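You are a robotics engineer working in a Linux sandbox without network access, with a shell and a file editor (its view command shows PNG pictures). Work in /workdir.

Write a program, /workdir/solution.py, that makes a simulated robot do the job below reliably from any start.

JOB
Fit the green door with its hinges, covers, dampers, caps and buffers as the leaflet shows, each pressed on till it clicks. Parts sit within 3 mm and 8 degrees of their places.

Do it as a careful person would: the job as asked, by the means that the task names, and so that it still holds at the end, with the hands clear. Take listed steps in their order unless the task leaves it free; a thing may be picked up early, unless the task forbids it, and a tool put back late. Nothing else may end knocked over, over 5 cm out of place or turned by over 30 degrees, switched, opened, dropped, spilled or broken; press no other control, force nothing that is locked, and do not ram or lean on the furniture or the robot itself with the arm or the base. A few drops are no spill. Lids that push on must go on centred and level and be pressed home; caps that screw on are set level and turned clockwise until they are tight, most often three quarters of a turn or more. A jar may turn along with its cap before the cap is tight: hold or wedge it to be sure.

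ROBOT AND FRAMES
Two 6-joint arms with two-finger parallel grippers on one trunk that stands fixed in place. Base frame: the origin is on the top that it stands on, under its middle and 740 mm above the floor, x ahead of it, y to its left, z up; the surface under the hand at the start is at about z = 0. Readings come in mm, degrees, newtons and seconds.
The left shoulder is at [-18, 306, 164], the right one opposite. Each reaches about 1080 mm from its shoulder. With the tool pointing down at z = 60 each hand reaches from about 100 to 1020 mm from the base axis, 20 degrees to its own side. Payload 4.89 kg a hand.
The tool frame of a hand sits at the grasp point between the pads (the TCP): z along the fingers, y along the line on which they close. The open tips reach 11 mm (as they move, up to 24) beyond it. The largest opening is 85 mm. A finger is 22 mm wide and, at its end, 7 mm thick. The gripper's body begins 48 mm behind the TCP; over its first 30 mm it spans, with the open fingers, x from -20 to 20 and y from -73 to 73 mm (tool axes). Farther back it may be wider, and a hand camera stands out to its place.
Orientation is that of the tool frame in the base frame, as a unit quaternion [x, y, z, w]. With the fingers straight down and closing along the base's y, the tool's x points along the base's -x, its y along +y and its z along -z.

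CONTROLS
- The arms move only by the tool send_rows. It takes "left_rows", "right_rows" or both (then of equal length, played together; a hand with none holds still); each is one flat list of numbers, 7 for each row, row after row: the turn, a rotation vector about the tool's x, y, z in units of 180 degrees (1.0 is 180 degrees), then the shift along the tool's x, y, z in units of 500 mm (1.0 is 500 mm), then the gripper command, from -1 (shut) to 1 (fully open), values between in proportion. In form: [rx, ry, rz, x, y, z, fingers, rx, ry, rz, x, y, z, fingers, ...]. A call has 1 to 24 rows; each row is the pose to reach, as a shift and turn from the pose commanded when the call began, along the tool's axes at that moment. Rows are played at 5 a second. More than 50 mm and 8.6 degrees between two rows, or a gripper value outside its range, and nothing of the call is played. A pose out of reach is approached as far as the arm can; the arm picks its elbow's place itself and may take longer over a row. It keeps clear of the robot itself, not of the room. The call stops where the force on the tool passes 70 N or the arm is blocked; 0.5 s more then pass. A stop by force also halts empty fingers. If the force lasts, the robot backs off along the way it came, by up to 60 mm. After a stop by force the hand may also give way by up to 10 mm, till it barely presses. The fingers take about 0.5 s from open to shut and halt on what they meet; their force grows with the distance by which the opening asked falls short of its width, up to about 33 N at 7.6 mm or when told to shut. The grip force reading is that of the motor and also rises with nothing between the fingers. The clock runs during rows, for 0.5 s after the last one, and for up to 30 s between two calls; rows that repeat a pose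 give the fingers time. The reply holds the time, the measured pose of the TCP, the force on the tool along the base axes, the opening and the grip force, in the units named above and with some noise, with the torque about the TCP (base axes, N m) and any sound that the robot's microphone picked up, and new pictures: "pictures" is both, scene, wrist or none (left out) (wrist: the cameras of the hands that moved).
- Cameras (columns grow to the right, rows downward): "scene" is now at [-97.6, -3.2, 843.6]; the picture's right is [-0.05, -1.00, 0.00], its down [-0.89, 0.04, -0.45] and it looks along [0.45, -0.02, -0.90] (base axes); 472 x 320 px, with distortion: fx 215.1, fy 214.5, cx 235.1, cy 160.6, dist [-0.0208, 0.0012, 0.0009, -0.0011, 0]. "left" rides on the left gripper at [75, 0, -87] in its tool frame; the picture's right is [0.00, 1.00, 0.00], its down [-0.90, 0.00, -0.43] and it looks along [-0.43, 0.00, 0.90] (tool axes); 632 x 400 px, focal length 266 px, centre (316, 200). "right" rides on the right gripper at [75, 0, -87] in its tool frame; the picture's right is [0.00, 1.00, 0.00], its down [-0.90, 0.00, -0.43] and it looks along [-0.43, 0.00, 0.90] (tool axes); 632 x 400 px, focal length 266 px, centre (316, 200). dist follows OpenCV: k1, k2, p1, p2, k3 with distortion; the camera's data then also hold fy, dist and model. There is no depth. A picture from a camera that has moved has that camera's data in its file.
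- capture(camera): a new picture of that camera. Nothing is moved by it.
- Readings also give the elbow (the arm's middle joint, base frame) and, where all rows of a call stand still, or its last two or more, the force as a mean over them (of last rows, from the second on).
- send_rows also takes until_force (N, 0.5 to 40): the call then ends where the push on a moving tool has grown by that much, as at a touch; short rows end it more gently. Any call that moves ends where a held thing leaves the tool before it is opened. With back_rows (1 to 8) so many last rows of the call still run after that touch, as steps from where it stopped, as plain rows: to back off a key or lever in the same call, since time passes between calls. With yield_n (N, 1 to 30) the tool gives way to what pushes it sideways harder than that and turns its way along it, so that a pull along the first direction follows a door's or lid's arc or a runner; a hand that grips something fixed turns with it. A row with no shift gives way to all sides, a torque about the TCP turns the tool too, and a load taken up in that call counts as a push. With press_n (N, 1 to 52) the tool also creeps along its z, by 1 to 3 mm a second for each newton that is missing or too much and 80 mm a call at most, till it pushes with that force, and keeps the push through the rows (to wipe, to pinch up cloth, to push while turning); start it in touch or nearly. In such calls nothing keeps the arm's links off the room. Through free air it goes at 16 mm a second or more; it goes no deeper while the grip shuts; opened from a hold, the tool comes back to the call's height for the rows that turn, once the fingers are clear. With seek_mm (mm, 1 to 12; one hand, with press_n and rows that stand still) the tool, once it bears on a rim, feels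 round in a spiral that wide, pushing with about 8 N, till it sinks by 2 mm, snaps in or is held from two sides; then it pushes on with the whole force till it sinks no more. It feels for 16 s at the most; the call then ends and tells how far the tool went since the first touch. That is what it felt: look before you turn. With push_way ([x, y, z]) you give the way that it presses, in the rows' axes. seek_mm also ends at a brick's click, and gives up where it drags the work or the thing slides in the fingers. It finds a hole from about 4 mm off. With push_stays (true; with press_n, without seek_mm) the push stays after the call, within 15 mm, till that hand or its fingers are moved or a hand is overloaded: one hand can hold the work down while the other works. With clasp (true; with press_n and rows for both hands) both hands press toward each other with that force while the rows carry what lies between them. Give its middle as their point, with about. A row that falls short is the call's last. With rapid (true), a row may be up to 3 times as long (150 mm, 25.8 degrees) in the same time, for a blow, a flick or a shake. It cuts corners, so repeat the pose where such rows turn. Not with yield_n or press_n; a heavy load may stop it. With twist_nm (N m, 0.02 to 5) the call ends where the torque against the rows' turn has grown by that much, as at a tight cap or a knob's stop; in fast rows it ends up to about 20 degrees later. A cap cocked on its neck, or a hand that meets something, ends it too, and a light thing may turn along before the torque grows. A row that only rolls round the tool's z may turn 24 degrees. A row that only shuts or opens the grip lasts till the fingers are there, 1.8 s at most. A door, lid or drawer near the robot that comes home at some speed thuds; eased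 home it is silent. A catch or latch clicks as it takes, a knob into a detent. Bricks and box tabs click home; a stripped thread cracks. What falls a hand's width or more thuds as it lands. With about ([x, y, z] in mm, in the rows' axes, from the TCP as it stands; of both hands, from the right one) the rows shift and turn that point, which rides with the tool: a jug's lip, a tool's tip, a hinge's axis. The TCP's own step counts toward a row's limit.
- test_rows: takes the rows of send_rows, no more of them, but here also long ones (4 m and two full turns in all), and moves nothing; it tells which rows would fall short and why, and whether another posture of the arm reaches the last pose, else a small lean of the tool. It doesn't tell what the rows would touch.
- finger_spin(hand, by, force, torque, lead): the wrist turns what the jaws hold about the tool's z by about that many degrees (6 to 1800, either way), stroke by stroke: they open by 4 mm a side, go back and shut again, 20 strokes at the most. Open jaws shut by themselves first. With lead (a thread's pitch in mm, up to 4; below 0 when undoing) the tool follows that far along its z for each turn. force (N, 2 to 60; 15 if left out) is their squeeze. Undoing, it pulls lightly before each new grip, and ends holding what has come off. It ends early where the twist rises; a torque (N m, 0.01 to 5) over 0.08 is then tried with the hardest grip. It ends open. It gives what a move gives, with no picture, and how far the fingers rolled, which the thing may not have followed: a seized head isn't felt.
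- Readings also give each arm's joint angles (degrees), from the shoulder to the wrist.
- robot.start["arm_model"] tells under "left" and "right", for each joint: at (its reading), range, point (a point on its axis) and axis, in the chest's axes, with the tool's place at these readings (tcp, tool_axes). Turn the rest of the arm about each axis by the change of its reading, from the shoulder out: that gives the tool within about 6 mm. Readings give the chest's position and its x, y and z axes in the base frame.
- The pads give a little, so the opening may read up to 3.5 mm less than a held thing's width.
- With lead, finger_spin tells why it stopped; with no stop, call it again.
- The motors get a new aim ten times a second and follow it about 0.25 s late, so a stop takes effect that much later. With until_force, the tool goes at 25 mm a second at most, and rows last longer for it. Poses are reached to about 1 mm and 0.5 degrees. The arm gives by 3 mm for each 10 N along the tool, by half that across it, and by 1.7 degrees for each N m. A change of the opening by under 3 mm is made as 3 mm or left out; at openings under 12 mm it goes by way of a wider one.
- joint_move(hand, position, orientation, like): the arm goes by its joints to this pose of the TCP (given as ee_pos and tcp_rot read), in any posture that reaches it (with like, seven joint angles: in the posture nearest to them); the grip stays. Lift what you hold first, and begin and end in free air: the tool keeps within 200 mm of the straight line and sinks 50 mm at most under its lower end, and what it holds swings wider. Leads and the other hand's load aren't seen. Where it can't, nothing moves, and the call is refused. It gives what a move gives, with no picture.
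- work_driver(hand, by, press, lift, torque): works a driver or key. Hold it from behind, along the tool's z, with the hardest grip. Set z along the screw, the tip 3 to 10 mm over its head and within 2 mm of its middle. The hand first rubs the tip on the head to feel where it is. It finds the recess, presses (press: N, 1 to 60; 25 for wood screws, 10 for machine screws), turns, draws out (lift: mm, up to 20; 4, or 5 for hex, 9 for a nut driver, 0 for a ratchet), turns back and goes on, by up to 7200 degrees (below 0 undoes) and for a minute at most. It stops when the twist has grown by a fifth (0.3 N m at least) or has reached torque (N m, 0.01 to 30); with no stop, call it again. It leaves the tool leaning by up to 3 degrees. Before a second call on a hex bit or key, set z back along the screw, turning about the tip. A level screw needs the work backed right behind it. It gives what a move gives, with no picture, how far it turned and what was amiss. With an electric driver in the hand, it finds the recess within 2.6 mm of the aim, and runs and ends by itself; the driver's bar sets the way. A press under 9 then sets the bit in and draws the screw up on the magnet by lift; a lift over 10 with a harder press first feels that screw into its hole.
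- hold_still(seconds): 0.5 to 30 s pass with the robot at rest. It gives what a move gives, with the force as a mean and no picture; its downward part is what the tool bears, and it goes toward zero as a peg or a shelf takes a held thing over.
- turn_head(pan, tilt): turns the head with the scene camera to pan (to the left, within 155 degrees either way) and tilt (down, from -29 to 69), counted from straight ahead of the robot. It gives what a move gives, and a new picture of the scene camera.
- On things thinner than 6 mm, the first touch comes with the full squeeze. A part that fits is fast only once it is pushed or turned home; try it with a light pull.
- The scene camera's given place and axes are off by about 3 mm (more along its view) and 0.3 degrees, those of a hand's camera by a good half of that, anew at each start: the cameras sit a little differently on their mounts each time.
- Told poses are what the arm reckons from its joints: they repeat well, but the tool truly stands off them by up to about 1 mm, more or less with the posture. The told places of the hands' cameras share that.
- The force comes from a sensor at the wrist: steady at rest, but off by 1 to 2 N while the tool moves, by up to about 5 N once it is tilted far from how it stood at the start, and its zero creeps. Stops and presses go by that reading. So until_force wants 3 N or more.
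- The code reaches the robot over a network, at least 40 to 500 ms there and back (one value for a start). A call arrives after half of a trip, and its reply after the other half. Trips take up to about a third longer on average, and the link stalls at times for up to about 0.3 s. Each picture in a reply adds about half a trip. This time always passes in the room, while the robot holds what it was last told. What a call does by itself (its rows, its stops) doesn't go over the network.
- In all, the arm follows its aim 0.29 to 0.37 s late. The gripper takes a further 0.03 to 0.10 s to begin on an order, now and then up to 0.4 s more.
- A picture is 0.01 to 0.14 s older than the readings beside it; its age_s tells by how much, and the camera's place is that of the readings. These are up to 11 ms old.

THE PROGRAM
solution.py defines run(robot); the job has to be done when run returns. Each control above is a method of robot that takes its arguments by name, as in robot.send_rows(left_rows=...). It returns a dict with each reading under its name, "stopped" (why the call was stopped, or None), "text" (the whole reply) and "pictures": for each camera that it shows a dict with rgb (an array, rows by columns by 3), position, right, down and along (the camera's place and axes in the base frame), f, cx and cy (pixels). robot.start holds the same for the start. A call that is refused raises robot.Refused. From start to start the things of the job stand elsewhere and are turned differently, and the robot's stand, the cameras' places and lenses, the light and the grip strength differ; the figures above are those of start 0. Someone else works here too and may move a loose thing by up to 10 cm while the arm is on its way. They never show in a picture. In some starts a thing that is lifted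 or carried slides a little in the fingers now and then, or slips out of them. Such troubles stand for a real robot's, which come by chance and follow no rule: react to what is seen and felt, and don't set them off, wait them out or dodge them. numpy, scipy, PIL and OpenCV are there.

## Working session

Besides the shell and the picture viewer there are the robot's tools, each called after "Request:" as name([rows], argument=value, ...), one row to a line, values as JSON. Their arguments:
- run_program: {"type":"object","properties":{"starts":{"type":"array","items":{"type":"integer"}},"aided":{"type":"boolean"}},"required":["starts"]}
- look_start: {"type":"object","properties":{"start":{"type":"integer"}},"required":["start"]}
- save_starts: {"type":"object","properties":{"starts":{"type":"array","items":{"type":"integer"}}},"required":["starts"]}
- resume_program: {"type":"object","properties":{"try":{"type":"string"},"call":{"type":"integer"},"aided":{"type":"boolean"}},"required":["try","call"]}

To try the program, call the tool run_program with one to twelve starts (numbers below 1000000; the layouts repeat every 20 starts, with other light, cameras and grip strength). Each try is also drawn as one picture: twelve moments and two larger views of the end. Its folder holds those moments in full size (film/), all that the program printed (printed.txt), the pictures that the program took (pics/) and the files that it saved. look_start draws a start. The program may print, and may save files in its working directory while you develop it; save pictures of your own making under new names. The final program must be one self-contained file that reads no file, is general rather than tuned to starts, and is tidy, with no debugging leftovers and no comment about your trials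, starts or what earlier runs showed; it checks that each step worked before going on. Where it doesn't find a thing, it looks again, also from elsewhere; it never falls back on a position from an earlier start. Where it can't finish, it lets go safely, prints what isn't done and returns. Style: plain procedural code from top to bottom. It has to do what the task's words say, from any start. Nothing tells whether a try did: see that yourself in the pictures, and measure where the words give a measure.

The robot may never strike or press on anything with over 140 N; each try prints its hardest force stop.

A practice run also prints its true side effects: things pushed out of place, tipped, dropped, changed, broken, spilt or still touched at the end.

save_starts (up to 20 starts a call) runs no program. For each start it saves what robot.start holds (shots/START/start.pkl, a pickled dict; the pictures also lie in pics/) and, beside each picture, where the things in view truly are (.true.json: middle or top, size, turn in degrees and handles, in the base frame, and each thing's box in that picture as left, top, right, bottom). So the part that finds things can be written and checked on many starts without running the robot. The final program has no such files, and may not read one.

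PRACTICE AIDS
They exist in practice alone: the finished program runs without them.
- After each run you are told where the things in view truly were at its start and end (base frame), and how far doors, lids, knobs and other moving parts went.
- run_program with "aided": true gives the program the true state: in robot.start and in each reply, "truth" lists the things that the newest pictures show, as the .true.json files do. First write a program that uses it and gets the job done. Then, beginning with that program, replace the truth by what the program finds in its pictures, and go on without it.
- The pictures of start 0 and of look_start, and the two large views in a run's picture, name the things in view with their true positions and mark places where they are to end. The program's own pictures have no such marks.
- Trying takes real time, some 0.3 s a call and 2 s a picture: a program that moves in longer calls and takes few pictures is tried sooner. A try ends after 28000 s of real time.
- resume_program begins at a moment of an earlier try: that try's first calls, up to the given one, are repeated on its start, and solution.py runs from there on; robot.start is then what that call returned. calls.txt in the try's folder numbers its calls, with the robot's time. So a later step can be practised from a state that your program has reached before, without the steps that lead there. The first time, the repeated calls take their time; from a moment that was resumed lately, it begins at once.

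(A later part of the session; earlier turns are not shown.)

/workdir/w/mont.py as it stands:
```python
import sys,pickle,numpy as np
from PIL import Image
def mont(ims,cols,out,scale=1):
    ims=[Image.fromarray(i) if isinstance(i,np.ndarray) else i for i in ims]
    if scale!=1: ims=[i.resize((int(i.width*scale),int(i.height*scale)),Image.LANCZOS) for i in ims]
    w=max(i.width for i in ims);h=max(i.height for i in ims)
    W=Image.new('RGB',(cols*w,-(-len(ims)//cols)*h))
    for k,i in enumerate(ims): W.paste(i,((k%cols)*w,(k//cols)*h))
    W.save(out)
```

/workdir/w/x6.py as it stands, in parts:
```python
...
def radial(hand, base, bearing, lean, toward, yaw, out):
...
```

```bash
cd /workdir && cat src/f_plan.py
```

```text
# ---------------------------------------------------------------- planning

PINCH = 100         # the cost of a mere pinch with the fingers' corners, which is no good for fitting a part
# The ways to take each kind: the axis along which the fingers close, the slab between the two faces,
# the area of a firm hold, the best place for its middle, and a cost.
GRIPS = {
    "hinge": [(Y, box(19, 83, -8, 8, 8.5, 21.5), 250, (31, 0, 15), 0)]
    + [(Y, shift(0, 0, 15) @ turn(X, a) @ box(19, 83, -10, 10, -4.5, 4.5), 180, (31, 0, 15), PINCH)
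       for a in (-66, -48, 48, 66)],
    "cover": [(Y, box(-11, 11, -34.5, 34.5, -4, 3.5), 110, (0, 0, 1), 0),
              (X, box(-11.5, 11.5, -34, 34, -2, 3.5), 90, (0, 0, 1), 2)],
    "damper": [(Y, box(-13, 13, -11.5, 11.5, -10, 10), 290, (0, 0, 3), 0),
               (X, box(-25, 14, -3, 3, 1.5, 7.5), 36, (-5.5, 0, 4.5), 12),
               (Z, box(-13, 13, -11, 11, -10.5, 10.5), 330, (0, 0, 0), 14)],
    "cap": [(Y, box(-14.5, 14.5, -11.2, 11.2, -6, 5.5), 180, (0, 0, 1), 0),
            (X, box(-15, 15, -11, 11, 0, 5.5), 110, (0, 0, 3), 8),
            (Z, box(-14.5, 14.5, -11, 11, -6, 6), 330, (0, 0, 0), 14)],
    "buffer": [(Y, box(-0.5, 0.5, -7, 7, 0.5, 7.5), 5.2, (0, 0, 4.5), 0),
               (Y, box(-0.5, 0.5, -3.8, 3.8, -7.5, -1), 3.2, (0, 0, -5.5), 0),
               (Z, box(-3, 3, -3, 3, -9, 9), 30, (0, 0, 0), 6),
               (Y, box(-4, -3, -6.8, 6.8, 2, 6), 1.5, (-3.5, 0, 4), PINCH)],
}
# Where a fingertip presses each kind home, and with about what force it clicks.
PRESS_SPOTS = {"hinge": (-9, 0, 2), "cover": (-1, 0, 4), "damper": (0, 0, 10.5), "cap": (0, 0, 6), "buffer": (0, 0, 9)}
CLICK_FORCE = {"hinge": 22, "cover": 18, "damper": 16, "cap": 8, "buffer": 14}
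# At which shifts along its seat each kind is pressed while it is still in the grip, till it clicks.
PRESS_SHIFTS = {"hinge": (), "cover": (0, -2.6, 2.6), "damper": (0, 2.6, -2.6), "cap": (0, 2.6, -2.6), "buffer": (0,)}
DOOR_WEIGHT, HOLD_FORCES = 7.0, (16, 26, 38, 50)
HOVER, BACK_OFF, HANDOVER_COST = 26.0, 45.0, 35.0


@functools.cache
def grasps(kind):
    """All grasps of a kind: tool poses in the part's frame, with widths, costs, families and fingertip corners."""
    found, (margin, pitch) = [], (1.2, 1.0) if kind == "buffer" else (0.5, 3.0)
    for number, (axis, slab, enough, aim, extra) in enumerate(GRIPS[kind]):
        half = norm(slab[:3, :3], axis=0)
        axes = slab[:3, :3] / half
        across, width = axes[:, axis], 2 * half[axis]
        counts = [1 if k == axis else max(1, round(3 * half[k])) for k in range(3)]
        face = put(slab, list(itertools.product(*((2 * np.arange(n) + 1) / n - 1 for n in counts)))) - aim
        cell = 8 * half.prod() / width / len(face)
        tips = [(x, y * (width / 2 + 3), tip_reach(width)) for x in (-10.7, 10.7) for y in (-1, 1)]
        for degrees, offset in itertools.product(range(0, 360, 15), np.arange(-48, 55, pitch)):
            way = axes @ turn(axis, degrees)[:3, (axis + 1) % 3]
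            side = np.cross(across, way)
            beside = face[np.abs(face @ side - offset) < 10.9 - margin]
            ahead = beside @ way
            for short in np.r_[-4:6:1.0, 6:17:2.0] if len(beside) else ():
                depth = ahead.max() - short
                held = (ahead < depth - margin) & (ahead > depth - 30)
                share = held.sum() * cell / enough
                for flip in (1, -1) if share > 0.45 else ():
                    T = shift(*(aim + offset * side + (depth - tip_reach(width)) * way))
                    T[:3, :3] = np.c_[flip * side, flip * across, way]
                    cost = (extra + 25 * max(0, 1 - share) + 0.25 * norm(beside[held].mean(0)) + 0.1 * abs(offset)
                            + 2 * max(0, 3.5 - depth + ahead[held].mean()) + 0.05 * abs(short)
                            + 7 * (kind == "hinge" and T[X, X] > 0))
                    found.append((T, width, cost, hash((number, degrees, flip, round(offset / 6))), put(T, tips)))
    return SimpleNamespace(**dict(zip(("pose", "width", "cost", "family", "tips"), map(np.array, zip(*found)))))


@functools.cache
def own_cost(kind, k):
    """How near the fingers come, in a grasp, to those pieces of the part that they are not to touch."""
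    g = grasps(kind)
    gripper = g.pose[k] @ gripper_boxes(g.width[k] + 4 + (g.cost[k] >= PINCH))
    return 10 * shortfall(box_gap(gripper, MODELS[kind].boxes, 3), 0.9, 1.9)


def shortfall(gap, least, wanted):
    """A cost from 0, at the wanted gap, to 1 at the least one, and endless below that."""
    return np.inf if gap < least else (max(0.0, wanted - gap) / (wanted - least)) ** 2


def boxes_near(boxes, point, distance):
    return boxes[point_gaps(point, boxes) < distance]


def swept_fingers(width, gape):
    """Boxes round the fingers as they come along the tool's z and shut from the gape to the width."""
    wide, half_shut = gripper_boxes(gape)[:10], gripper_boxes((width + gape) / 2)[:10:5]
    return np.concatenate([wide, half_shut, shift(0, 0, -15) @ wide, shift(0, 0, -35) @ wide])


def room_cost(tool, width, gapes, boxes):
    """How tight it is for the gripper to come to a pose and to open or shut there; and the gape to use."""
    shut = tool @ gripper_boxes(width)
    tight = 12 * shortfall(min(box_gap(shut[:10], boxes, 3), box_gap(shut[10:], boxes, 9) - 6), 0.6, 2.0)
    best = np.inf, None
    for wider, cost in gapes if tight < np.inf else ():
        gape = min(width + wider, FULL_OPEN)
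        gap = box_gap(tool @ swept_fingers(width, gape), boxes, 3)
        best = min(best, (cost + 12 * shortfall(gap, 0.4, 2.0), gape), key=lambda b: b[0])
        if best[0] < cost + 2:
            break
    return tight + best[0], best[1]


def reach_cost(hand, poses, boxes, other=None):
    """How awkward these tool poses are for an arm; endless if it can't take one of them."""
    postures = [solve_arm(hand, T) for T in poses]
    if any(q is None for q in postures) or np.ptp(postures, axis=0).max() > 45:
        return np.inf
    q = np.array(postures)
    gap = arm_gap(hand, q, hand_balls(40), boxes, other or base_balls(OTHER[hand]), hand_too=False).min()
    balls = arm_balls(hand, q[0], hand_balls(40))
    shoulder = ball_gap(*balls, *base_balls(OTHER[hand], 8))
    if shoulder < 20 and ball_gap(*balls, *W.resting[OTHER[hand]]).max() < 26 - W.daring:
        return np.inf
    limit = np.minimum(q - JOINT_LOW - (0, 0, 9, 0, 0, 0), JOINT_HIGH - q).min()
    return 8 * shortfall(gap, 6, 30) + 4 * shortfall(limit, 1, 15) + min(30, max(0, 30 - shoulder))


def way_out(load, tool, boxes):
    """A free way for the hand with a part, as a shift: up, or more or less back along the tool."""
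    load = np.concatenate([load, tool @ gripper_boxes(0)[10:]])
    higher = boxes[corners(boxes)[:, :, Z].max(1) > corners(load)[:, :, Z].min() + 14]
    start = min(box_gap(load, higher), 1) - 1.5
    for way in (UP, unit(UP - tool[:3, Z]), -tool[:3, Z], unit(2 * UP - 3 * tool[:3, Z] * (1, 1, 0))):
        if all(box_gap(shift(*way * far) @ load, higher, 3) > start for far in (6, 14, 24, 36, BACK_OFF)):
            return way * BACK_OFF
    return None


PICK_GAPES = ((20, 0), (12, 3), (7, 8), (4, 16))
RELEASE_GAPES = ((12, 0), (7, 2), (4, 6))


def lean_cost(tilt):
    return np.where(tilt < 64, tilt / 8 + (tilt / 22) ** 2, np.inf)


def arm_cost(hand, tool, boxes, kind, seat):
    """The cost of a hand's coming to a tool pose, and at a seat that of the other's holding the door."""
    way = [tool, shift(0, 0, BACK_OFF) @ tool, tool @ shift(0, 0, -BACK_OFF)]
    across = abs(tool[Y, 3] - W.board[Y, 3]) / 25 * (near_hand(tool[:3, 3]) != hand)
    cost = reach_cost(hand, way, boxes) + across + 5 * len(W.balked[hand])
    return cost if seat is None or cost == np.inf else cost + plan_hold(hand, way, kind, seat)[0]


def make_stop(kind, pose, seat, grasp, width, gapes, near):
    """What it takes to get the fingers to a part at a pose, and away again."""
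    tool = pose @ grasp
    tight, gape = room_cost(tool, width, gapes, near)
    way = way_out(pose @ MODELS[kind].boxes, tool, near) if tight < np.inf else None
    return SimpleNamespace(cost=np.inf if way is None else tight, gape=gape, way=way, grasp=grasp, width=width,
                           pose=pose, seat=seat, lift=0 if seat is None else (inv(W.door @ seat) @ pose)[Z, 3])


def make_site(kind, pose, boxes, gapes, firm, seat=None, extra=0.0):
    """A pose at which a part is to be taken or left, with a first guess at the cost of each grasp there."""
    g = grasps(kind)
    tilt = np.degrees(np.arccos(np.clip(-g.pose[:, :3, Z] @ pose[Z, :3], -1, 1)))
    guess = extra + lean_cost(tilt) + np.where((g.cost >= PINCH) & firm, np.inf, 0)
    gaps = point_gaps(put(pose, g.tips[guess < np.inf]), boxes_near(boxes, pose[:3, 3], 90)).min((1, 2), initial=9)
    guess[guess < np.inf] += np.where(gaps < 0.6, np.inf, 12 * (np.maximum(0, 2 - gaps) / 1.4) ** 2)
    return SimpleNamespace(kind=kind, pose=pose, seat=seat, gapes=gapes, guess=guess, boxes=boxes,
                           near=boxes_near(boxes, pose[:3, 3], 230), arms={}, room={})


def out_of_reach(hand, tool):
    """Whether an arm has no posture for a tool pose, or only one like those that it has balked at."""
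    q = solve_arm(hand, tool)
    return q is None or any((np.abs(q - balked) < (4, 4, 4, 9, 9, 30)).all() for balked in W.balked[hand])


def site_cost(site, hand, k, limit):
    """The cost of a grasp at a site for a hand, or anything above the limit once that is passed."""
    g = grasps(site.kind)
    tool = site.pose @ g.pose[k]
    key = hand, *np.round(tool[:3, :3].ravel() * 8), *np.round(tool[:3, 3] / 20)
    if key not in site.arms:
        site.arms[key] = arm_cost(hand, tool, site.boxes, site.kind, site.seat)
    cost = site.guess[k] + site.arms[key]
    if cost >= limit or own_cost(site.kind, k) == np.inf or out_of_reach(hand, tool):
        return np.inf
    if k not in site.room:
        site.room[k] = make_stop(site.kind, site.pose, site.seat, g.pose[k], g.width[k], site.gapes, site.near)
    return cost + site.room[k].cost + own_cost(site.kind, k) / 2


def stop_at(site, hand, k):
    return SimpleNamespace(hand=hand, effort=site_cost(site, hand, k, np.inf), **vars(site.room[k]))


def in_order(table):
    """The finite entries of a table, least first, as (value, row, column)."""
    rows, columns = np.nonzero(np.isfinite(table))
    order = np.argsort(table[rows, columns])
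    return zip(table[rows, columns][order], rows[order], columns[order])


def plan_direct(pick, places):
    best, tries = SimpleNamespace(cost=np.inf), 0
    own = grasps(pick.kind).cost
    for guess, j, k in in_order(np.array([own + pick.guess + place.guess for place in places])):
        tries += best.cost < np.inf
        if guess >= best.cost - 20 * (tries > 600):
            break
        for hand in HANDS:
            cost = own[k] + site_cost(pick, hand, k, best.cost - own[k] - places[j].guess[k])
            if cost < best.cost:
                cost += site_cost(places[j], hand, k, best.cost - cost)
            if cost < best.cost:
                best = SimpleNamespace(cost=cost, pick=stop_at(pick, hand, k), place=stop_at(places[j], hand, k),
                                       meeting=None)
    return best


def good_stops(sites, hand, count):
    """The best grasps at these sites for a hand, no two of one family."""
    g, found = grasps(sites[0].kind), {}
    for _, j, k in in_order(np.array([g.cost + site.guess for site in sites])):
        if len(found) >= count:
            break
        old = found.get(g.family[k], (np.inf,))[0]
        cost = g.cost[k] + site_cost(sites[j], hand, k, old - g.cost[k])
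        if cost < old:
            found[g.family[k]] = cost, stop_at(sites[j], hand, k)
    return list(found.values())


def plan_meeting(giver, taker, boxes):
    """Where in the air a part is best passed from one grasp to the other: (cost, its pose)."""
    best = np.inf, None
    turns = Rotation.random(500, random_state=1).as_matrix()
    tilts = sum(np.degrees(np.arccos(-turns[:, Z] @ stop.grasp[:3, Z])) ** 2 for stop in (giver, taker)) / 1000
    for R, tilt in sorted(zip(turns, tilts), key=lambda t: t[1])[:200]:
        for place in (0, -60, 130), (0, 20, 150), (0, -40, 210):
            pose = shift(*put(W.board, place))
            pose[:3, :3], cost, balls = R, tilt + place[Z] / 60, None
            for stop in giver, taker:
                way = [pose @ stop.grasp @ shift(0, 0, -back) for back in (0, BACK_OFF)]
                cost += reach_cost(stop.hand, way, boxes, balls) if cost < best[0] else np.inf
                if cost < best[0] and balls is None:
                    balls = arm_balls(stop.hand, solve_arm(stop.hand, way[0]), hand_balls(0)[:0])
                if cost < best[0] and box_gap(way[0] @ gripper_boxes(50), boxes) < 20:
                    cost = np.inf
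            if cost < best[0]:
                best = cost, pose
    return best


def plan_handover(pick, places, limit):
    """Take the part with one hand and pass it to the other, which gets a better hold of it."""
    pairs, best = [], SimpleNamespace(cost=limit)
    for hand in HANDS:
        givers = good_stops([pick], hand, 60)
        for (a, giver), (b, taker) in itertools.product(givers, good_stops(places, OTHER[hand], 24) if givers else ()):
            pairs.append((HANDOVER_COST + a + b, giver, taker))
    meetings = 0
    for cost, giver, taker in sorted(pairs, key=lambda pair: pair[0]):
        if cost >= best.cost or meetings > (8 if best.cost < limit else 40):
            break
        for one, two, wider in (giver, taker, 10), (taker, giver, 14):
            gape = min(one.width + wider, FULL_OPEN)
            moving = np.concatenate([swept_fingers(one.width, gape), gripper_boxes(one.width)])
            if cost < best.cost:
                cost += 8 * shortfall(box_gap(one.grasp @ moving, two.grasp @ gripper_boxes(two.width), 4), 1.4, 3.5)
        if cost < best.cost:
            meetings += 1
            more, pose = plan_meeting(giver, taker, pick.boxes)
            if cost + more < best.cost:
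                best = SimpleNamespace(cost=cost + more, pick=giver, place=taker, meeting=pose)
    return best


def plan_carry(part, goals):
    """The best way to bring a part to one of the goals, each (pose, seat or None, cost); or None."""
    boxes, firm = scene_boxes(part), any(seat is not None for _, seat, _ in goals)
    pick = make_site(part.kind, part.pose, widened(boxes, 1.2 * (part.bumps % 3)), PICK_GAPES, firm)
    pick.guess += W.random.uniform(0, 3 * part.setbacks, len(pick.guess))
    places = [make_site(part.kind, pose, boxes, RELEASE_GAPES, firm, seat, cost) for pose, seat, cost in goals]
    best = plan_direct(pick, places)
    if best.cost > (HANDOVER_COST + 15 if firm else 3 * PINCH):
        best = min(best, plan_handover(pick, places, best.cost), key=lambda plan: plan.cost)
    return best if best.cost < np.inf else None


def plan_leave(hand, goals):
    """At which of the goals a hand can best leave its part, held as it is, if need be from a little higher; or None."""
    part, boxes, best = W.load[hand], scene_boxes(), (np.inf, None)
    for goal, seat, extra in goals:
        for lift in (0, 3, 6, 12) if seat is None else (0, 1.5, 3):
            pose = shift(0, 0, lift) @ goal
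            tool = pose @ inv(part.in_hand)
            cost = extra + 5 * lift + lean_cost(angle(tool[:3, Z], -UP))
            if cost < best[0]:
                stop = make_stop(part.kind, pose, seat, inv(part.in_hand), W.width[hand], RELEASE_GAPES,
                                 boxes_near(boxes, pose[:3, 3], 230))
                cost += stop.cost
            if cost < best[0] and stop.lift < 6.6:
                cost += arm_cost(hand, tool, boxes, part.kind, seat)
                best = min(best, (cost, SimpleNamespace(hand=hand, **vars(stop))), key=lambda b: b[0])
    return best[1]


def lying_on(kind, seat):
    """The loose parts that take up the room of a seat for that kind."""
    room = W.door @ seat @ MODELS[kind].boxes
    return [p for p in W.parts if p.seat is None and box_gap(part_boxes([p]), room) < 2]


def seat_goals(part):
    """The free seats for a part, but for one that its fellow lies on. A buffer may be let go part way in."""
    kind = part.kind
    seats = [seat for seat in free_seats(kind) if all(p.kind != kind or p is part for p in lying_on(kind, seat))]
    lifts = ((0, 0), (3, 3), (5, 7)) if kind == "buffer" else ((0, 0),)
    return [(W.door @ seat @ twin @ shift(0, 0, lift), seat @ twin, cost) for seat in seats
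            for twin in twins(kind)[::3 if kind == "buffer" else 1] for lift, cost in lifts]


def work_boxes():
    """The room that the work on the hinges needs beside the door."""
    return W.door @ np.array(CUPS) @ box(0, 90, -15, 15, -40, 40)


def rest_goals(part, lying, on_door):
    """Places with room all round to lay a part down: best upright, else on its side or as it was lying."""
    model, start = MODELS[part.kind], lying[:3, 3]
    things = np.concatenate([W.board @ SURROUNDINGS[1:], W.board @ BOARD_BOXES[1:], work_boxes(),
                             part_boxes(p for p in W.parts if p is not part)])
    with_door = np.concatenate([things, W.door @ MODELS["door"].boxes])
    grounds = [(W.board @ shift(0, 0, BOARD_TOP), 385 - model.radius, 135 - model.radius, with_door),
               (W.board @ shift(0, -215, 0), 300, 20, np.concatenate([with_door, HEAD_POST]))]
    if on_door:
        grounds.append((W.door @ shift(0, -15, 0), 100, 20, things[point_gaps(W.door[:3, 3], things) > 26]))
    attitudes = [(turn(Y, 90 * (part.kind == "buffer")), 0), (shift(*-start) @ lying, 40)]
    if part.kind in ("damper", "cap") and lying[Z, Z] < -0.5:
        attitudes += [(turn(X, 90), 20), (turn(X, -90), 20)]
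    spots = []
    for ground, half_x, half_y, boxes in grounds:
        points = ground_grid(ground, half_x, half_y, 20).reshape(-1, 3)
        room = point_gaps(points + 5 * UP, boxes).min(1) - model.radius
        reach = norm(np.abs(points[:, :2]) - SHOULDER[:2], axis=1)
        costs = (np.maximum(0, 55 - room) / 3 + np.maximum(0, 330 - reach) / 20 + norm(points - start, axis=1) / 50
                 + np.maximum(0, 230 - points[:, X]) / 10 + W.random.uniform(0, 2, len(points)))
        for _ in range(2):
            k = costs.argmin()
            if room[k] > 8:
                spots.append((costs[k], points[k], ground))
            costs[norm(points - points[k], axis=1) < 120] = np.inf
    goals = []
    for cost, point, ground in sorted(spots, key=lambda spot: spot[0])[:3]:
        for (attitude, more), yaw in itertools.product(attitudes, np.arange(0, 360, 45) + W.random.uniform(0, 45)):
            pose = turn(Z, yaw) @ attitude @ shift(*-model.middle)
            pose = shift(0, 0, 0.5 - put(pose, model.points)[:, Z].min()) @ pose
            goals.append((shift(*point - ground[:3, 3]) @ ground @ pose, None, cost + more))
    return goals


def plan_next(part):
    """Plan to carry a part to its seat or else aside, also if it is much better got at for that; or None.

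    For a part that is hard to get at, the arms dare to come nearer to the robot, which stops them if that is too near.
    Once that has happened often, the part is now and then left to be pushed instead.
    """
    best, balks = (np.inf, None, 0), sum(map(len, W.balked.values()))
    if balks > 3 and part.setbacks % 5 == 3:
        return None
    for W.daring, aside in itertools.product((0, 6, 12), (False, True)):
        extra = 2 * W.daring * (1 + balks) + (10 + 20 * part.moves) * aside
        if extra + 20 < best[0]:
            plan = plan_carry(part, rest_goals(part, part.pose, True) if aside else seat_goals(part))
            if plan is not None:
                trouble = plan.cost if aside else plan.pick.effort
                trouble += W.random.uniform(0, 5 * part.setbacks) * (trouble > 30)
                best = min(best, (extra + trouble, plan, W.daring), key=lambda b: b[0])
    _, plan, W.daring = best
    return plan


def steadiness(kind, seat, holds, force):
    """How far inside its bearing the load on the door stays, when it is held at points and a part is pressed on."""
    if W.bearing is None or differs("door", W.bearing[0], W.door) > 2:
        points = door_bearing()
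        W.bearing = W.door, ConvexHull(np.concatenate([points + c for c in circle(1, 4)])).equations
    spot = put(seat, PRESS_SPOTS[kind])[:2]
    loads = [(force * holds + push * spot) / (DOOR_WEIGHT + force + push) for push in (0, 1.2 * CLICK_FORCE[kind] + 3)]
    return -(np.array(loads) @ W.bearing[1][:, :2].T + W.bearing[1][:, 2]).max((0, 2))


def fingertip_pose(point, yaw, lean=0.0, toward=0.0):
    """The tool with its shut fingertips on a point; its top leans that much toward a heading."""
    tilt = turn(Z, toward) @ turn(Y, lean) @ turn(Z, -toward)
    return shift(*point) @ tilt @ turn(Z, yaw) @ DOWN @ shift(0, 0, -tip_reach(0))


def plan_hold(worker, work_poses, kind, seat):
    """How the other hand is to hold the door while a part is pressed on: (cost, tool pose or None, force)."""
    if steadiness(kind, seat, np.zeros((1, 2)), 0)[0] > 14:
        return 0, None, 0
    hand, boxes, extra = OTHER[worker], scene_boxes(), hand_balls(0)
    middles, radii = arm_balls(worker, np.array([solve_arm(worker, T) for T in work_poses]), hand_balls(60))
    work = middles.reshape(-1, 3), np.tile(radii, len(work_poses))
    holds = ground_grid(np.eye(4), 160, 80, 20).reshape(-1, 3)
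    margins = np.array([steadiness(kind, seat, holds[:, :2], force) for force in HOLD_FORCES])
    strains = np.where(margins < 3, np.inf, np.maximum(0, 28 - margins) / 3 + np.array(HOLD_FORCES)[:, None] / 12)
    points = put(W.door, holds)
    room = norm(points[:, None] - middles[0, -20:], axis=2).min(1)
    costs = strains.min(0) + np.maximum(0, 230 - room) / 25 + norm(points - W.shoulder[hand], axis=1) / 300
    holes = W.door @ np.concatenate([CUPS @ box(-18, 18, -18, 18, 0, 1), BUFFER_HOLES @ box(-1, 1, -1, 1, 0, 1)])
    costs[(room < 70) | (point_gaps(points, np.concatenate([part_boxes(W.parts), holes])).min(1) < 26)] = np.inf
    best = np.inf, None, 0
    for _ in range(10):
        k = costs.argmin()
        if costs[k] + 0.5 >= best[0]:
            break
        away = np.degrees(np.arctan2(*(points[k] - middles[0, -20])[1::-1]))
        for lean, yaw in [(0, a) for a in range(0, 360, 45)] + list(itertools.product((15, 30), (90, 270))):
            cost = costs[k] + lean / 8
            pose = fingertip_pose(points[k], away + yaw, lean, away)
            q = solve_arm(hand, pose) if cost + 0.5 < best[0] else None
            if q is not None:
                cost += 14 * shortfall(ball_gap(*arm_balls(hand, q, extra), *work), 16, 70) + abs(q[5]) / 400
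            if q is not None and cost < best[0]:
                cost += reach_cost(hand, [pose, shift(0, 0, 30) @ pose], boxes, base_balls(worker))
                if cost < best[0] and box_gap(shift(0, 0, 15) @ pose @ gripper_boxes(0), boxes) > 8:
                    best = cost, pose, HOLD_FORCES[strains[:, k].argmin()]
        costs[norm(points - points[k], axis=1) < 30] = np.inf
    return best


def plan_press(part, seat):
    """How a hand is to press on a part with its shut fingertips: (hand, tool pose at the touch), or None."""
    boxes, best = scene_boxes(part), (np.inf, None)
    near = boxes_near(scene_boxes(), part.pose[:3, 3], 230)
    spot = put(part.pose, PRESS_SPOTS[part.kind])
    for hand, lean, yaw in itertools.product(HANDS, (0, 12, -12, 24, -24), range(0, 360, 15)):
        pose = W.door @ fingertip_pose(put(inv(W.door), spot), yaw, lean, yaw + 90)
        q = solve_arm(hand, pose)
        if q is not None and hand != W.holder:
            cost = abs(lean) / 2 + np.abs(q - posture(hand)).max() / 30 + norm(tool_pose(hand)[:3, 3] - spot) / 80
            if cost < best[0]:
                cost += 8 * shortfall(box_gap(shift(0, 0, 4 + abs(lean) / 8) @ pose @ gripper_boxes(0), near), 0.3, 3)
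            if cost < best[0]:
                way = [pose, shift(0, 0, 25) @ pose]
                cost += reach_cost(hand, way, boxes, standing_balls(OTHER[hand]) if W.holder else None)
            if cost < best[0] and W.holder is None:
                cost += plan_hold(hand, way, part.kind, seat)[0]
            if cost < best[0]:
                best = cost, (hand, pose)
    return best[1]


def on_board(point):
    return (np.abs(put(inv(W.board), point)[:2]) < (390, 140)).all()


def shove_moves(part):
    """The shifts by which a part can slide along the ground, each with the cost of the place that it comes to."""
    model, moves = MODELS[part.kind], []
    points, middle = put(part.pose, model.at) + UP, middle_of(part)
    boxes = boxes_near(scene_boxes(part), middle, 320)
    higher = boxes[corners(boxes)[:, :, Z].max(1) > points[:, Z].min() + 2]
    least = np.minimum(0, point_gaps(points, higher).min(0)) - 1
    for way in np.c_[circle(1, 24), np.zeros(24)] @ W.board[:3, :3].T:
        for far in range(10, 130, 10):
            end, room = middle + way * far, point_gaps(points + way * far, higher).min(0)
            if (room < least).any() or end[X] < min(130, middle[X]) or on_board(middle) > on_board(end):
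                break
            if far % 30 == 0:
                cost = (far / 20 + max(0, 280 - norm(np.abs(end[:2]) - SHOULDER[:2])) / 4 + W.random.uniform(0, 4)
                        + (25 - room.min(initial=25)) / 2 + norm(end - W.board[:3, 3]) / 12)
                moves.append((cost, way * far))
    return sorted(moves, key=lambda move: move[0])


def plan_shove(thing, boxes, moves, heights, spread):
    """How a hand can push a thing, given by its boxes, by one of the moves; or None.

    Its fingertips are at one of these heights, and spread that far or else shut.
    """
    middle, best = np.average(thing[:, :3, 3], 0, np.abs(np.linalg.det(thing))), (np.inf, None)
    leans = [(0, 0)] + list(itertools.product((20, 35, 50), range(0, 360, 45)))
    shapes = {(spread, 0), (spread, 180), (0, 0), (0, 90), (0, 180), (0, 270)}
    for (extra, move), (lean, toward), (width, roll), height in itertools.product(moves, leans, shapes, heights):
        way, fingers = unit(move), gripper_boxes(width)
        yaw = math.degrees(math.atan2(way[Y], way[X]))
        pose = fingertip_pose(middle, yaw + roll, lean, yaw + toward)
        narrow = (spread - width) / 3 + 5 * (width == roll % 180 == 0)
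        cost = extra + lean_cost(lean) + width * abs(pose[Z, Y]) + narrow + (height - heights[0]) / 2
        if cost >= best[0] or all(solve_arm(hand, pose) is None for hand in HANDS):
            continue
        pose = shift(0, 0, height - corners(pose @ fingers)[..., Z].min()) @ pose
        while box_gap(pose @ fingers, thing) < 3:
            pose = shift(*-2 * way) @ pose
        path = [shift(*share * (move + 4 * way)) @ pose for share in np.linspace(0, 1, 7)]
        if all(box_gap(shift(*way * far) @ pose @ fingers, thing) > -1.5 for far in (7, 11, 15)):
            continue
        cost += 8 * shortfall(min(box_gap(T @ fingers, boxes, 4) for T in path), 1.5, 4)
        for hand in HANDS if cost < best[0] else ():
            total = cost + sum(reach_cost(hand, [T, shift(0, 0, BACK_OFF) @ T], boxes) for T in path[::3]) / 3
            if total < best[0]:
                best = total, SimpleNamespace(hand=hand, start=pose, end=path[-1], width=width)
    return best[1]
```

```bash
cd /workdir && cat w/dev.py | head -60 && cat > /tmp/an.py <<'E'
import pickle,re
out=pickle.load(open('/workdir/runs/030_start18/radial.pkl','rb'))
print(len(out))
for o in out[:3]: print(o[:7], o[7], o[-1][:900]); print()
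E
python3 /tmp/an.py
```

```text
import sys,pickle,json,time,glob,os
sys.path.insert(0,'/workdir/w')
SRC=sorted(glob.glob('/workdir/src/[a-z]_*.py'))
for f in SRC: exec(compile(open(f).read(),f,'exec'))
from mont import mont
np.set_printoptions(precision=2,suppress=True,linewidth=170)
def truth(s):
    out={}
    for f in glob.glob(f'/workdir/shots/{s%20}/pics/*.true.json'):
        for o in json.load(open(f))['things']: out[(o['name'],tuple(o['centre']))]=o
    return list(out.values())
def load_start(s):
    return begin(SimpleNamespace(start=pickle.load(open(f'/workdir/shots/{s}/start.pkl','rb'))))
def load_run(name):
    d=pickle.load(open(f'/workdir/runs/{name}/dev.pkl','rb'))
    s=int(name.split('start')[1])
    if not hasattr(W,'camera'): load_start(s%20)
    for k,v in d['state'].items(): setattr(W,k,v)
    views=[]
    for i,x in enumerate(d['views']):
        v=SimpleNamespace(**x); v.rgb=cv2.imdecode(x['png'],1); v.image=cv2.GaussianBlur(v.rgb.astype(np.float32),(0,0),0.6); v.number=i; views.append(v)
    return views,d['log']
def draw(kind,T,view,size=260,r=None,boxes=NO_BOXES,gamma=0.7,dots=True):
    m=MODELS[kind]; e=edges_seen(m,T,view,boxes)
    uv=project(view,put(T,m.points))[0]
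    c=(uv.min(0)+uv.max(0))/2; r=r or (uv.max(0)-uv.min(0)).max()/2+10; sc=size/(2*r)
    A=np.array([[sc,0,size/2-c[0]*sc],[0,sc,size/2-c[1]*sc]])
    im=cv2.warpAffine(view.rgb,A,(size,size),flags=cv2.INTER_CUBIC)
    im=(255*(im/255.)**gamma).astype(np.uint8)
    if dots and len(e[0]):
        for p in project(view,put(T,e[1]))[0]@A[:,:2].T+A[:,2]: cv2.circle(im,(int(round(p[0])),int(round(p[1]))),1,(255,0,255),-1)
    return im
def at_view(v):
    _at(v)
    for p in W.parts: p.bumps=getattr(p,"bumps",0); p.moves=getattr(p,"moves",0); p.rechecked=getattr(p,"rechecked",False); p.clicked_at=getattr(p,"clicked_at",None)
def _at(v):
    vars(W).update(pickle.loads(v.state)); W.daring=getattr(W,"daring",0); W.resting={h:resting_balls(h) for h in HANDS} if W.board is not None else None
def draw2(kind,T,view,size=310,boxes=NO_BOXES,gamma=0.6):
    m=MODELS[kind]; e=edges_seen(m,T,view,boxes)
    uv=project(view,put(T,m.points))[0]
    c=(uv.min(0)+uv.max(0))/2; r=(uv.max(0)-uv.min(0)).max()/2+10; sc=size/(2*r)
    A=np.array([[sc,0,size/2-c[0]*sc],[0,sc,size/2-c[1]*sc]])
    im=(255*(cv2.warpAffine(view.rgb,A,(size,size),flags=cv2.INTER_CUBIC)/255.)**gamma).astype(np.uint8)
    if len(e[0]):
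        off,clear,_,_=edge_offsets(m,T,view,e,1.5); g=clear*np.exp(-0.5*(off/0.7)**2)
        for p,x in zip(project(view,put(T,e[1]))[0]@A[:,:2].T+A[:,2],g): cv2.circle(im,(int(round(p[0])),int(round(p[1]))),1,(0,0,255) if x>0.6 else (255,255,0) if x>0.3 else (255,0,0),-1)
    return im
def sheet(ims,cols=5):
    ims=ims+[np.zeros_like(ims[0])]*(-len(ims)%cols)
    cv2.imwrite('/tmp/o.png',np.vstack([np.hstack(ims[i:i+cols]) for i in range(0,len(ims),cols)])[...,::-1])
def inhand(v,check=True):
    at_view(v); p=W.load[v.camera]
    if check: check_hand(v.camera,v)
    return draw2(p.kind,v.tool@p.in_hand,SimpleNamespace(**{**vars(v),'boxes':v.bare}))
def inspected(views,n,kind):
    at_view(views[n]); v=views[n]
    p=min((p for p in W.parts if p.kind==kind and p.pose is not None and p.seat is None),key=lambda p:norm(project(v,p.pose[:3,3])[0]-v.centre))
    globals()['look_round']=lambda *a: views[n-1:n+1]
    inspect(p); return [draw2(kind,p.pose,x,boxes=blinds(p)) for x in views[n-1:n+1]]
88
('left', 'left', 85.2, 19, 35, -25, 0) [136. 132. 128. 124. 120. 116. 112. 108.] every row is in reach

('left', 'left', 85.2, 19, 35, -25, 180) [136. 132. 128. 124. 120. 116. 112. 108.] every row is in reach

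('left', 'left', 85.2, 19, 35, 0, 0) [136. 132. 128. 124. 120. 116. 112. 108. 104. 100.  96.] every row is in reach
```

```bash
cd /workdir && cat src/g_act.py src/z_run.py
```

```text
# ---------------------------------------------------------------- handling

def go(hand, pose, width=None):
    q = solve_arm(hand, pose)
    if q is None:
        raise Setback(f"the {hand} arm can't reach {np.round(pose[:3, 3])}")
    travel(hand, q, width)


def back_off(hand, way, far):
    """Draw back from something that the hand may be pressing on."""
    goal = shift(*way * far) @ tool_pose(hand)
    slide(hand, goal, 8)
    if apart(tool_pose(hand), goal)[0] > 3:
        slide(hand, goal, 8)


def ease(hand, zero):
    """Give way till the hand bears on nothing, without letting go."""
    for _ in range(3):
        extra = force(hand) - zero
        if norm(extra) < 3:
            return
        T = tool_pose(hand)
        slide(hand, shift(*0.15 * (extra + T[:3, Z] * (T[:3, Z] @ extra))) @ T, 2, rest=1)


def come_down(hand, goal, way, slow, limit):
    """Go to a pose along a way, over the last stretch by feel; tells how far short of it the hand has stopped."""
    above_it = shift(*-way * slow) @ goal
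    if slide(hand, above_it, 5, rest=1, until_force=8):
        return (goal[:3, 3] - tool_pose(hand)[:3, 3]) @ way
    settle(hand, above_it)
    slide(hand, goal, 1.5, until_force=limit)
    return (goal[:3, 3] - tool_pose(hand)[:3, 3]) @ way


def close_on(part, pose, stop):
    """From the stand-off, bring the open fingers round a part and shut them."""
    hand, goal = stop.hand, pose @ stop.grasp
    short = come_down(hand, goal, goal[:3, Z], 8, 5)
    if short > 2:
        part.bumps += 1
        back_off(hand, -goal[:3, Z], BACK_OFF - short)
        raise Setback(f"the fingers were stopped on the way to the {part.kind}")
    if bore_round(pose) is not None:
        slide(hand, shift(0, 0, -5) @ goal, 0.8, until_force=4)
    off = (inv(tool_pose(hand)) @ goal)[:3, 3]
    set_fingers(hand, 0, 3)
    if abs(opening(hand) - stop.width + 1) > 3:
        set_fingers(hand, stop.gape)
        back_off(hand, -goal[:3, Z], BACK_OFF)
        raise Setback(f"the fingers did not shut rightly on the {part.kind}")
    W.width[hand] = stop.width
    return shift(off[X], 0, off[Z]) @ inv(stop.grasp)


def pick_up(part, stop, views):
    hand, model = stop.hand, MODELS[part.kind]
    go(hand, part.pose @ stop.grasp @ shift(0, 0, -BACK_OFF), stop.gape)
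    view = take_view(hand)
    pose, score = fit(model, part.pose, [view], COARSE[2:], blinds(part), (part.pose, 2))
    hidden = len(edges_seen(model, part.pose, view, blinds(part))[0]) < 25
    if not hidden and (score < 0.25 or differs(part.kind, pose, part.pose) > 4):
        raise Setback(f"the {part.kind} is no longer as it was seen")
    part.pose, _ = refine(part, part.pose, views + [view], FINE)
    part.in_hand = close_on(part, part.pose, stop)
    part.lying, part.pose, part.clicked_at, W.load[hand] = part.pose, None, None, part
    start = tool_pose(hand)
    if slide(hand, shift(*stop.way * 0.3) @ start, 4, until_force=20) or slide(hand, shift(*stop.way) @ start, 12):
        let_go(hand, stop.gape)
        raise Setback(f"the {part.kind} did not come up freely")


def let_go(hand, gape):
    """Open the fingers and draw back; the part is taken to stay where it is."""
    part, W.load[hand] = W.load[hand], None
    part.pose, part.in_hand = tool_pose(hand) @ part.in_hand, None
    set_fingers(hand, gape)
    back_off(hand, -tool_pose(hand)[:3, Z], BACK_OFF)


def hand_over(part, giver, taker, meeting):
    """Pass the part to the other hand in the air."""
    go(giver.hand, meeting @ inv(part.in_hand))
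    pose = tool_pose(giver.hand) @ part.in_hand
    W.holder = giver.hand
    try:
        go(taker.hand, pose @ taker.grasp @ shift(0, 0, -BACK_OFF), min(taker.width + 14, FULL_OPEN))
    finally:
        W.holder = None
    view = take_view(taker.hand)
    check_hand(giver.hand, take_view(giver.hand), view)
    pose, view.boxes = tool_pose(giver.hand) @ part.in_hand, view.bare
    pose, _ = fit(MODELS[part.kind], pose, [view], FINE, hold=(pose, (15, 15, 15, 1e4, 1e4, 1e4)))
    part.in_hand = close_on(part, pose, SimpleNamespace(**{**vars(taker), "gape": W.grip[taker.hand]}))
    W.load[giver.hand], W.load[taker.hand] = None, part
    set_fingers(giver.hand, giver.width + 10)
    back_off(giver.hand, -tool_pose(giver.hand)[:3, Z], BACK_OFF)


def lay_down(part, stop):
    hand, way = stop.hand, -unit(stop.way)
    go(hand, shift(*stop.way) @ stop.pose @ inv(part.in_hand))
    check_hand(hand, take_view(hand))
    short = come_down(hand, shift(*way * 3) @ stop.pose @ inv(part.in_hand), way, 12, 4)
    if short > 12:
        back_off(hand, -way, BACK_OFF - short)
        raise Setback(f"something is in the way where the {part.kind} was to be laid")
    let_go(hand, stop.gape)


def shove(plan):
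    """Push a thing along the ground with the fingertips; tells by how much the hand has moved."""
    hand = plan.hand
    go(hand, shift(0, 0, BACK_OFF) @ plan.start, plan.width)
    make_way(OTHER[hand], arm_balls(hand, solve_arm(hand, plan.end), hand_balls(plan.width)), 65)
    if come_down(hand, plan.start, -UP, 15, 5) < 3:
        slide(hand, plan.end, 5, until_force=15)
    moved = (tool_pose(hand) - plan.start)[:3, 3] * (1, 1, 0)
    back_off(hand, unit((plan.start - plan.end)[:3, 3]), 5)
    back_off(hand, UP, BACK_OFF)
    return moved


def roll_buffer(part, goal):
    """Roll a buffer that lies on its side toward a point, under the shut fingertips."""
    top, across = put(part.pose, (-6.85, 0, 4)), part.pose[:3, Y]
    way = (goal - top) * (1, 1, 0)
    yaw = math.degrees(math.atan2(across[Y], across[X]))
    poses = {(hand, a): fingertip_pose(top - way / 2, yaw + a) for hand in HANDS for a in (0, 180)}
    hand, a = min(poses, key=lambda key: reach_cost(key[0], [poses[key]], scene_boxes(part)))
    go(hand, shift(0, 0, 25) @ poses[hand, a], 0)
    come_down(hand, shift(0, 0, -3) @ poses[hand, a], -UP, 8, 3)
    slide(hand, shift(*way + across * (way @ across)) @ tool_pose(hand), 1.5, rest=2, press_n=5)
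    slide(hand, shift(0, 0, 5) @ tool_pose(hand), 1)
    back_off(hand, UP, BACK_OFF)


def hold_door(worker, work_poses, kind, seat):
    """Have the other hand hold the door down, if the press would tip it."""
    if any(solve_arm(worker, pose) is None for pose in work_poses):
        raise Setback(f"the {worker} arm can't reach the seat")
    cost, pose, push = plan_hold(worker, work_poses, kind, seat)
    if cost == np.inf:
        raise Setback("the door can't be held down for that")
    if pose is None:
        return
    hand, normal = OTHER[worker], W.door[:3, Z]
    go(hand, shift(*normal * 20) @ pose, 0)
    W.holder = hand
    if not 1 < come_down(hand, shift(*-normal * 12) @ pose, -normal, 17, 4) < 18:
        W.door_known = False
        raise Setback("the hand did not meet the door where it was")
    way = [float(v) for v in -normal @ pose[:3, :3]]
    play(hand, [tool_pose(hand)] * 6, press_n=push, push_way=way, push_stays=True)


def leave_door():
    if W.holder is not None:
        hand, W.holder = W.holder, None
        back_off(hand, UP, 45)


def feel_in(hand, way):
    """Feel round on a rim, with a light push, for where the part goes in."""
    pose = tool_pose(hand)
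    play(hand, [pose] * 3, press_n=9, seek_mm=3, push_way=[float(v) for v in way @ pose[:3, :3]])


def press(hand, part, zero, height):
    """Press toward the door in small steps till the part clicks, the force is ample or the door gives way.

    After a setback the door is allowed to rock. Tells whether the force was ample.
    """
    way, clicks, needed, slack = -W.door[:3, Z], W.clicks, CLICK_FORCE[part.kind], 7 * (part.setbacks > 0)
    for _ in range(20):
        pushing = (zero - force(hand)) @ way
        if W.clicks > clicks or pushing > (needed + 14 if height() < 5 + slack else 12) or height() < -4.5 - slack:
            break
        slide(hand, shift(*way * np.clip(0.25 * (needed - pushing), 1, 3)) @ tool_pose(hand), 1, rest=1)
    return (zero - force(hand)) @ way > needed + 8


def lies_on(kind, pose, seat):
    """Whether a part lies near enough to its seat to be pressed home."""
    far = 3.5 if kind in ("hinge", "buffer") else 2.3
    return any(differs(kind, pose, W.door @ seat @ shift(0, 0, up)) < far for up in range(-1, 7))


def put_on(part, stop):
    """Set the part on its seat and, where the grip allows it, press it home. Tells whether it has clicked."""
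    hand, seat, clicks = stop.hand, stop.seat, W.clicks

    def tool(up, along=0.0):
        return W.door @ seat @ shift(along, 0, up) @ inv(part.in_hand)

    def height():
        return (inv(W.door @ seat) @ tool_pose(hand) @ part.in_hand)[Z, 3]

    def look_again(views):
        check_hand(hand, views[-1])
        track_door(views, seat if len(views) > 1 else None)
        moved = differs(part.kind, W.door @ seat @ shift(0, 0, stop.lift), stop.pose)
        if differs(part.kind, part.in_hand, inv(stop.grasp)) < 1.5 and moved < 6:
            return stop
        anew = plan_leave(hand, [goal for goal in seat_goals(part) if np.allclose(goal[1], seat)])
        if anew is None:
            raise Setback(f"the {part.kind} or the door has shifted")
        return anew

    go(hand, tool(stop.lift + BACK_OFF))
    stop = look_again([take_view(hand)])
    hold_door(hand, [tool(stop.lift), tool(stop.lift + BACK_OFF)], part.kind, seat)
    aside = glance(hand, tool(HOVER))
    go(hand, tool(HOVER))
    stop = look_again([aside, take_view(hand)])
    zero, down = force(hand), -W.door[:3, Z]
    come_down(hand, tool(stop.lift if stop.lift > 1 else -2), down, 14 - stop.lift, 4)
    if max(stop.lift + 2, 2.5 if part.kind == "cover" else 5) < height() < 14:
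        feel_in(hand, down)
    if height() > (10 if part.kind == "hinge" else 7):
        back_off(hand, -down, BACK_OFF - height())
        raise Setback(f"the {part.kind} did not go into its seat")
    for along in PRESS_SHIFTS[part.kind] if stop.lift < 1 else ():
        if along and W.clicks == clicks:
            slide(hand, tool(3, along / 3), 2)
            come_down(hand, tool(-2, along), down, 5, 4)
        if W.clicks == clicks:
            press(hand, part, zero, height)
    ease(hand, zero)
    let_go(hand, stop.gape)
    if W.clicks == clicks:
        pose, score = fit(MODELS[part.kind], part.pose, [take_view(hand)], COARSE, blinds(part), (part.pose, 3))
        if score < 0.3 or not lies_on(part.kind, pose, seat):
            raise Setback(f"the {part.kind} is not seen to lie on its seat")
    return W.clicks > clicks


def press_home(part, seat):
    """Press a part that lies on its seat with the shut fingertips. Tells whether it has clicked."""
    plan, clicks = plan_press(part, seat), W.clicks
    if plan is None:
        raise Setback(f"no finger can get at the {part.kind}")
    (hand, pose), up = plan, W.door[:3, Z]

    def height():
        return put(inv(W.door @ seat) @ tool_pose(hand), (0, 0, tip_reach(0)))[Z] - PRESS_SPOTS[part.kind][Z]

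    go(hand, shift(*up * 22) @ pose, 0)
    if W.holder is None:
        hold_door(hand, [pose, shift(*up * 22) @ pose], part.kind, seat)
    zero, lift = force(hand), max(0, (inv(W.door @ seat) @ part.pose)[Z, 3])
    come_down(hand, shift(*-up * (lift + 2)) @ pose, -up, lift + 7, 4)
    if height() < 12:
        part.presses += press(hand, part, zero, height)
    back_off(hand, up, BACK_OFF)
    return W.clicks > clicks
# ---------------------------------------------------------------- the job

def begin(robot):
    W.robot, W.reading, W.clicks, W.random = robot, {}, 0, np.random.default_rng(0)
    note(robot.start)
    W.grip = {hand: min(opening(hand), FULL_OPEN) for hand in HANDS}
    W.load, W.width, W.holder = dict.fromkeys(HANDS), dict.fromkeys(HANDS), None
    W.board, W.door, W.door_known, W.bearing = None, None, False, None
    W.balked, W.daring = {hand: [] for hand in HANDS}, 0
    W.parts = [new_part(kind) for kind in KINDS for _ in SEATS[kind]]
    W.shoulder = {"left": SHOULDER, "right": put(MIRROR, SHOULDER)}
    W.mount, W.rise = {camera: np.eye(4) for camera in (*HANDS, "scene")}, np.eye(4)
    W.gains = {camera: white_balance(picture["rgb"]) for camera, picture in robot.start["pictures"].items()}
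    views = [make_view(camera, picture) for camera, picture in robot.start["pictures"].items()]
    W.camera = {view.camera: inv(view.tool) @ view.told for view in views if view.camera in HANDS}
    return views


def take_stock(views):
    """Find the board, the door and the parts."""
    for pan, tilt in (0, 62), (25, 55), (-25, 55), (None, None):
        W.board, W.door = rough_board(views), rough_door(views)
        if W.board is not None or pan is None:
            break
        views = views + [make_view("scene", note(W.robot.turn_head(pan=pan, tilt=tilt))["pictures"]["scene"])]
    if W.board is None:
        raise Setback("the board can't be found")
    views = survey(SURVEY)
    find_board(views)
    if not find_door(views):
        search_door()
    W.resting = {hand: resting_balls(hand) for hand in HANDS}
    balance_colours(views)
    W.door_known = calibrate(views) > 0.4
    find_parts(views)


def hand_with(part):
    return next((hand for hand in HANDS if W.load[hand] is part), None)


def take(part, plan, views):
    if plan.pick.hand != views[-1].camera:
        seen = part.pose
        with contextlib.suppress(NoView):
            views = identify(part, near_views(part, [plan.pick.hand]))
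        if differs(part.kind, part.pose, seen) > 5:
            raise Setback(f"the {part.kind} is no longer as it was seen")
        part.pose = min((part.pose @ twin for twin in twins(part.kind)), key=lambda pose: apart(pose, seen)[1])
    pick_up(part, plan.pick, views)
    if plan.meeting is not None:
        hand_over(part, plan.pick, plan.place, plan.meeting)


def shove_aside(part):
    bore = bore_round(part.pose)
    if part.kind == "buffer" and bore is not None:
        return roll_buffer(part, bore)
    levels, W.daring = put(part.pose, MODELS[part.kind].points)[:, Z], 6 * (part.setbacks % 3)
    plan = plan_shove(part_boxes([part]), scene_boxes(part), shove_moves(part)[:20],
                      np.arange(levels.min() + 4, levels.max() - 3, 8)[:2], 24 * (part.kind in ("hinge", "cover")))
    if plan is None:
        raise Setback(f"the fingers can't get at a {part.kind}")
    part.pose = shift(*shove(plan)) @ part.pose


def move_aside(part, plan, views):
    """Bring a part to where there is room round it; with no plan to carry it, push it."""
    if plan is None:
        return shove_aside(part)
    take(part, plan, views)
    lay_down(part, plan.place)
    part.moves += 1


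def clear_away(part):
    views = inspect(part)
    move_aside(part, plan_carry(part, rest_goals(part, part.pose, False)), views)


def put_down(part, on_door=True):
    """Lay down a part that is in a hand."""
    hand = hand_with(part)
    stop = (plan_leave(hand, rest_goals(part, part.lying, on_door))
            or plan_leave(hand, rest_goals(part, DOWN @ part.in_hand, on_door)))
    if stop is None:
        raise Setback(f"there is no place to lay the {part.kind}")
    lay_down(part, stop)


def seen_at(part, seat, views):
    pose, score = fit(MODELS[part.kind], W.door @ seat, views, FINE, blinds(part), (W.door @ seat, 5))
    return score > 0.3 and differs(part.kind, pose, W.door @ seat) < 2.5


def confirm(part, seat, clicked):
    """See whether a part that was pressed on sits at its place. The door may have rocked meanwhile."""
    part.pose = W.door @ seat
    if clicked:
        part.clicked_at = seat
    hand = min(HANDS, key=lambda hand: norm(tool_pose(hand)[:3, 3] - middle_of(part)) + 200 * (hand == W.holder))
    leave_door()
    clicked = part.clicked_at is not None
    if not (clicked and seen_at(part, seat, [take_view(hand)])):
        views = near_views(part)
        track_door(views)
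        part.pose = W.door @ seat
        if not (clicked and seen_at(part, seat, views)):
            W.door_known, middle = False, middle_of(part)
            identify(part, views)
            if norm(middle_of(part) - middle) > 5 or not clicked and differs(part.kind, part.pose, W.door @ seat) > 2:
                raise Setback(f"the {part.kind} does not sit at its place")
            W.door_known = True
        if not clicked and part.presses < 3:
            raise Setback(f"the {part.kind} has not clicked")
    part.seat, part.pose = seat, W.door @ seat
    W.balked = {hand: [] for hand in HANDS}


def work_on(part):
    """Take the next steps with a part, from whatever state it is in."""
    hand, W.daring = hand_with(part), 0
    if not W.door_known:
        search_door()
    if hand is not None:
        check_hand(hand, take_view(hand))
        stop = plan_leave(hand, seat_goals(part)) if part.setbacks % 3 else None
        if stop is None:
            return put_down(part)
    elif part.clicked_at is not None and not part.rechecked:
        part.rechecked = True
        return confirm(part, part.clicked_at, True)
    else:
        part.rechecked = False
        strays = [p for seat in free_seats(part.kind) for p in lying_on(part.kind, seat) if p.kind != part.kind]
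        if strays and part.setbacks % 3 < 2:
            part.setbacks += 1
            return clear_away(strays[0])
        if part.pose is None:
            search_part(part)
        views, seats = inspect(part), [seat for _, seat, _ in seat_goals(part)]
        if any(differs(part.kind, part.pose, W.door @ seat) < 25 for seat in seats):
            track_door(views)
        seat = next((seat for seat in seats if lies_on(part.kind, part.pose, seat)), None)
        if seat is not None and part.setbacks % 4 != 3:
            return confirm(part, seat, press_home(part, seat))
        plan = plan_next(part)
        if plan is None or plan.place.seat is None:
            part.setbacks += 1
            if plan is None and part.setbacks % 3 == 1 and neighbours(part):
                return clear_away(neighbours(part)[0])
            return move_aside(part, plan, views)
        take(part, plan, views)
        stop = plan.place
    confirm(part, stop.seat, put_on(part, stop) or press_home(part, stop.seat))


def clear_work_room():
    """Push the door back if it lies too near the leaflet. Take those parts away that door or hinges would run into."""
    gap = box_gap(work_boxes(), W.board @ SURROUNDINGS[1:3])
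    move = W.board[:3, Y] * (gap - 22) * (gap < -5)
    room = shift(*move) @ np.concatenate([work_boxes(), W.door @ MODELS["door"].boxes if move.any() else NO_BOXES])
    for part in W.parts:
        if part.kind != "hinge" and part.pose is not None and box_gap(part_boxes([part]), room) < 12:
            clear_away(part)
    if move.any():
        others = np.concatenate([fixed_boxes(), part_boxes(W.parts)])
        plan = plan_shove(W.door @ MODELS["door"].boxes, others, [(0, move)], [W.door[Z, 3] - 9], 80)
        if plan is None:
            raise Setback("the door can't be pushed off the leaflet")
        W.door_known = False
        set_door(shift(*shove(plan)) @ W.door)
        search_door()


def attempt(step, *arguments):
    """Try a step; after a setback or any other fault, say so and take the holding hand off the door."""
    try:
        step(*arguments)
        return True
    except Exception as trouble:
        print(f"Setback: {trouble}.")
        with contextlib.suppress(Setback, W.robot.Refused):
            leave_door()
        return False


def fit_parts():
    for kind in KINDS:
        while todo := [part for part in W.parts if part.kind == kind and part.seat is None]:
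            part = next((p for p in W.load.values() if p is not None), min(todo, key=lambda p: p.setbacks // 4))
            if part.setbacks > 36:
                return
            if part.kind != kind:
                part.setbacks += not attempt(put_down, part, False)
            elif not attempt(work_on, part):
                part.setbacks += 1


def withdraw(hand):
    """Lay down what the hand still holds and raise it clear of the work."""
    if W.load[hand] is not None:
        put_down(W.load[hand])
    make_way(hand, (put(W.door, [(x, 0, 0) for x in (-120, 0, 120)]), np.full(3, 150.0)))


def run(robot):
    views = begin(robot)
    if attempt(take_stock, views) or attempt(take_stock, views):
        attempt(clear_work_room)
        fit_parts()
        for hand in HANDS:
            if not attempt(withdraw, hand):
                attempt(withdraw, hand)
    missing = [part.kind for part in W.parts if part.seat is None]
    print("Not fitted: " + ", ".join(missing) + "." if missing else "All parts are fitted.")
```

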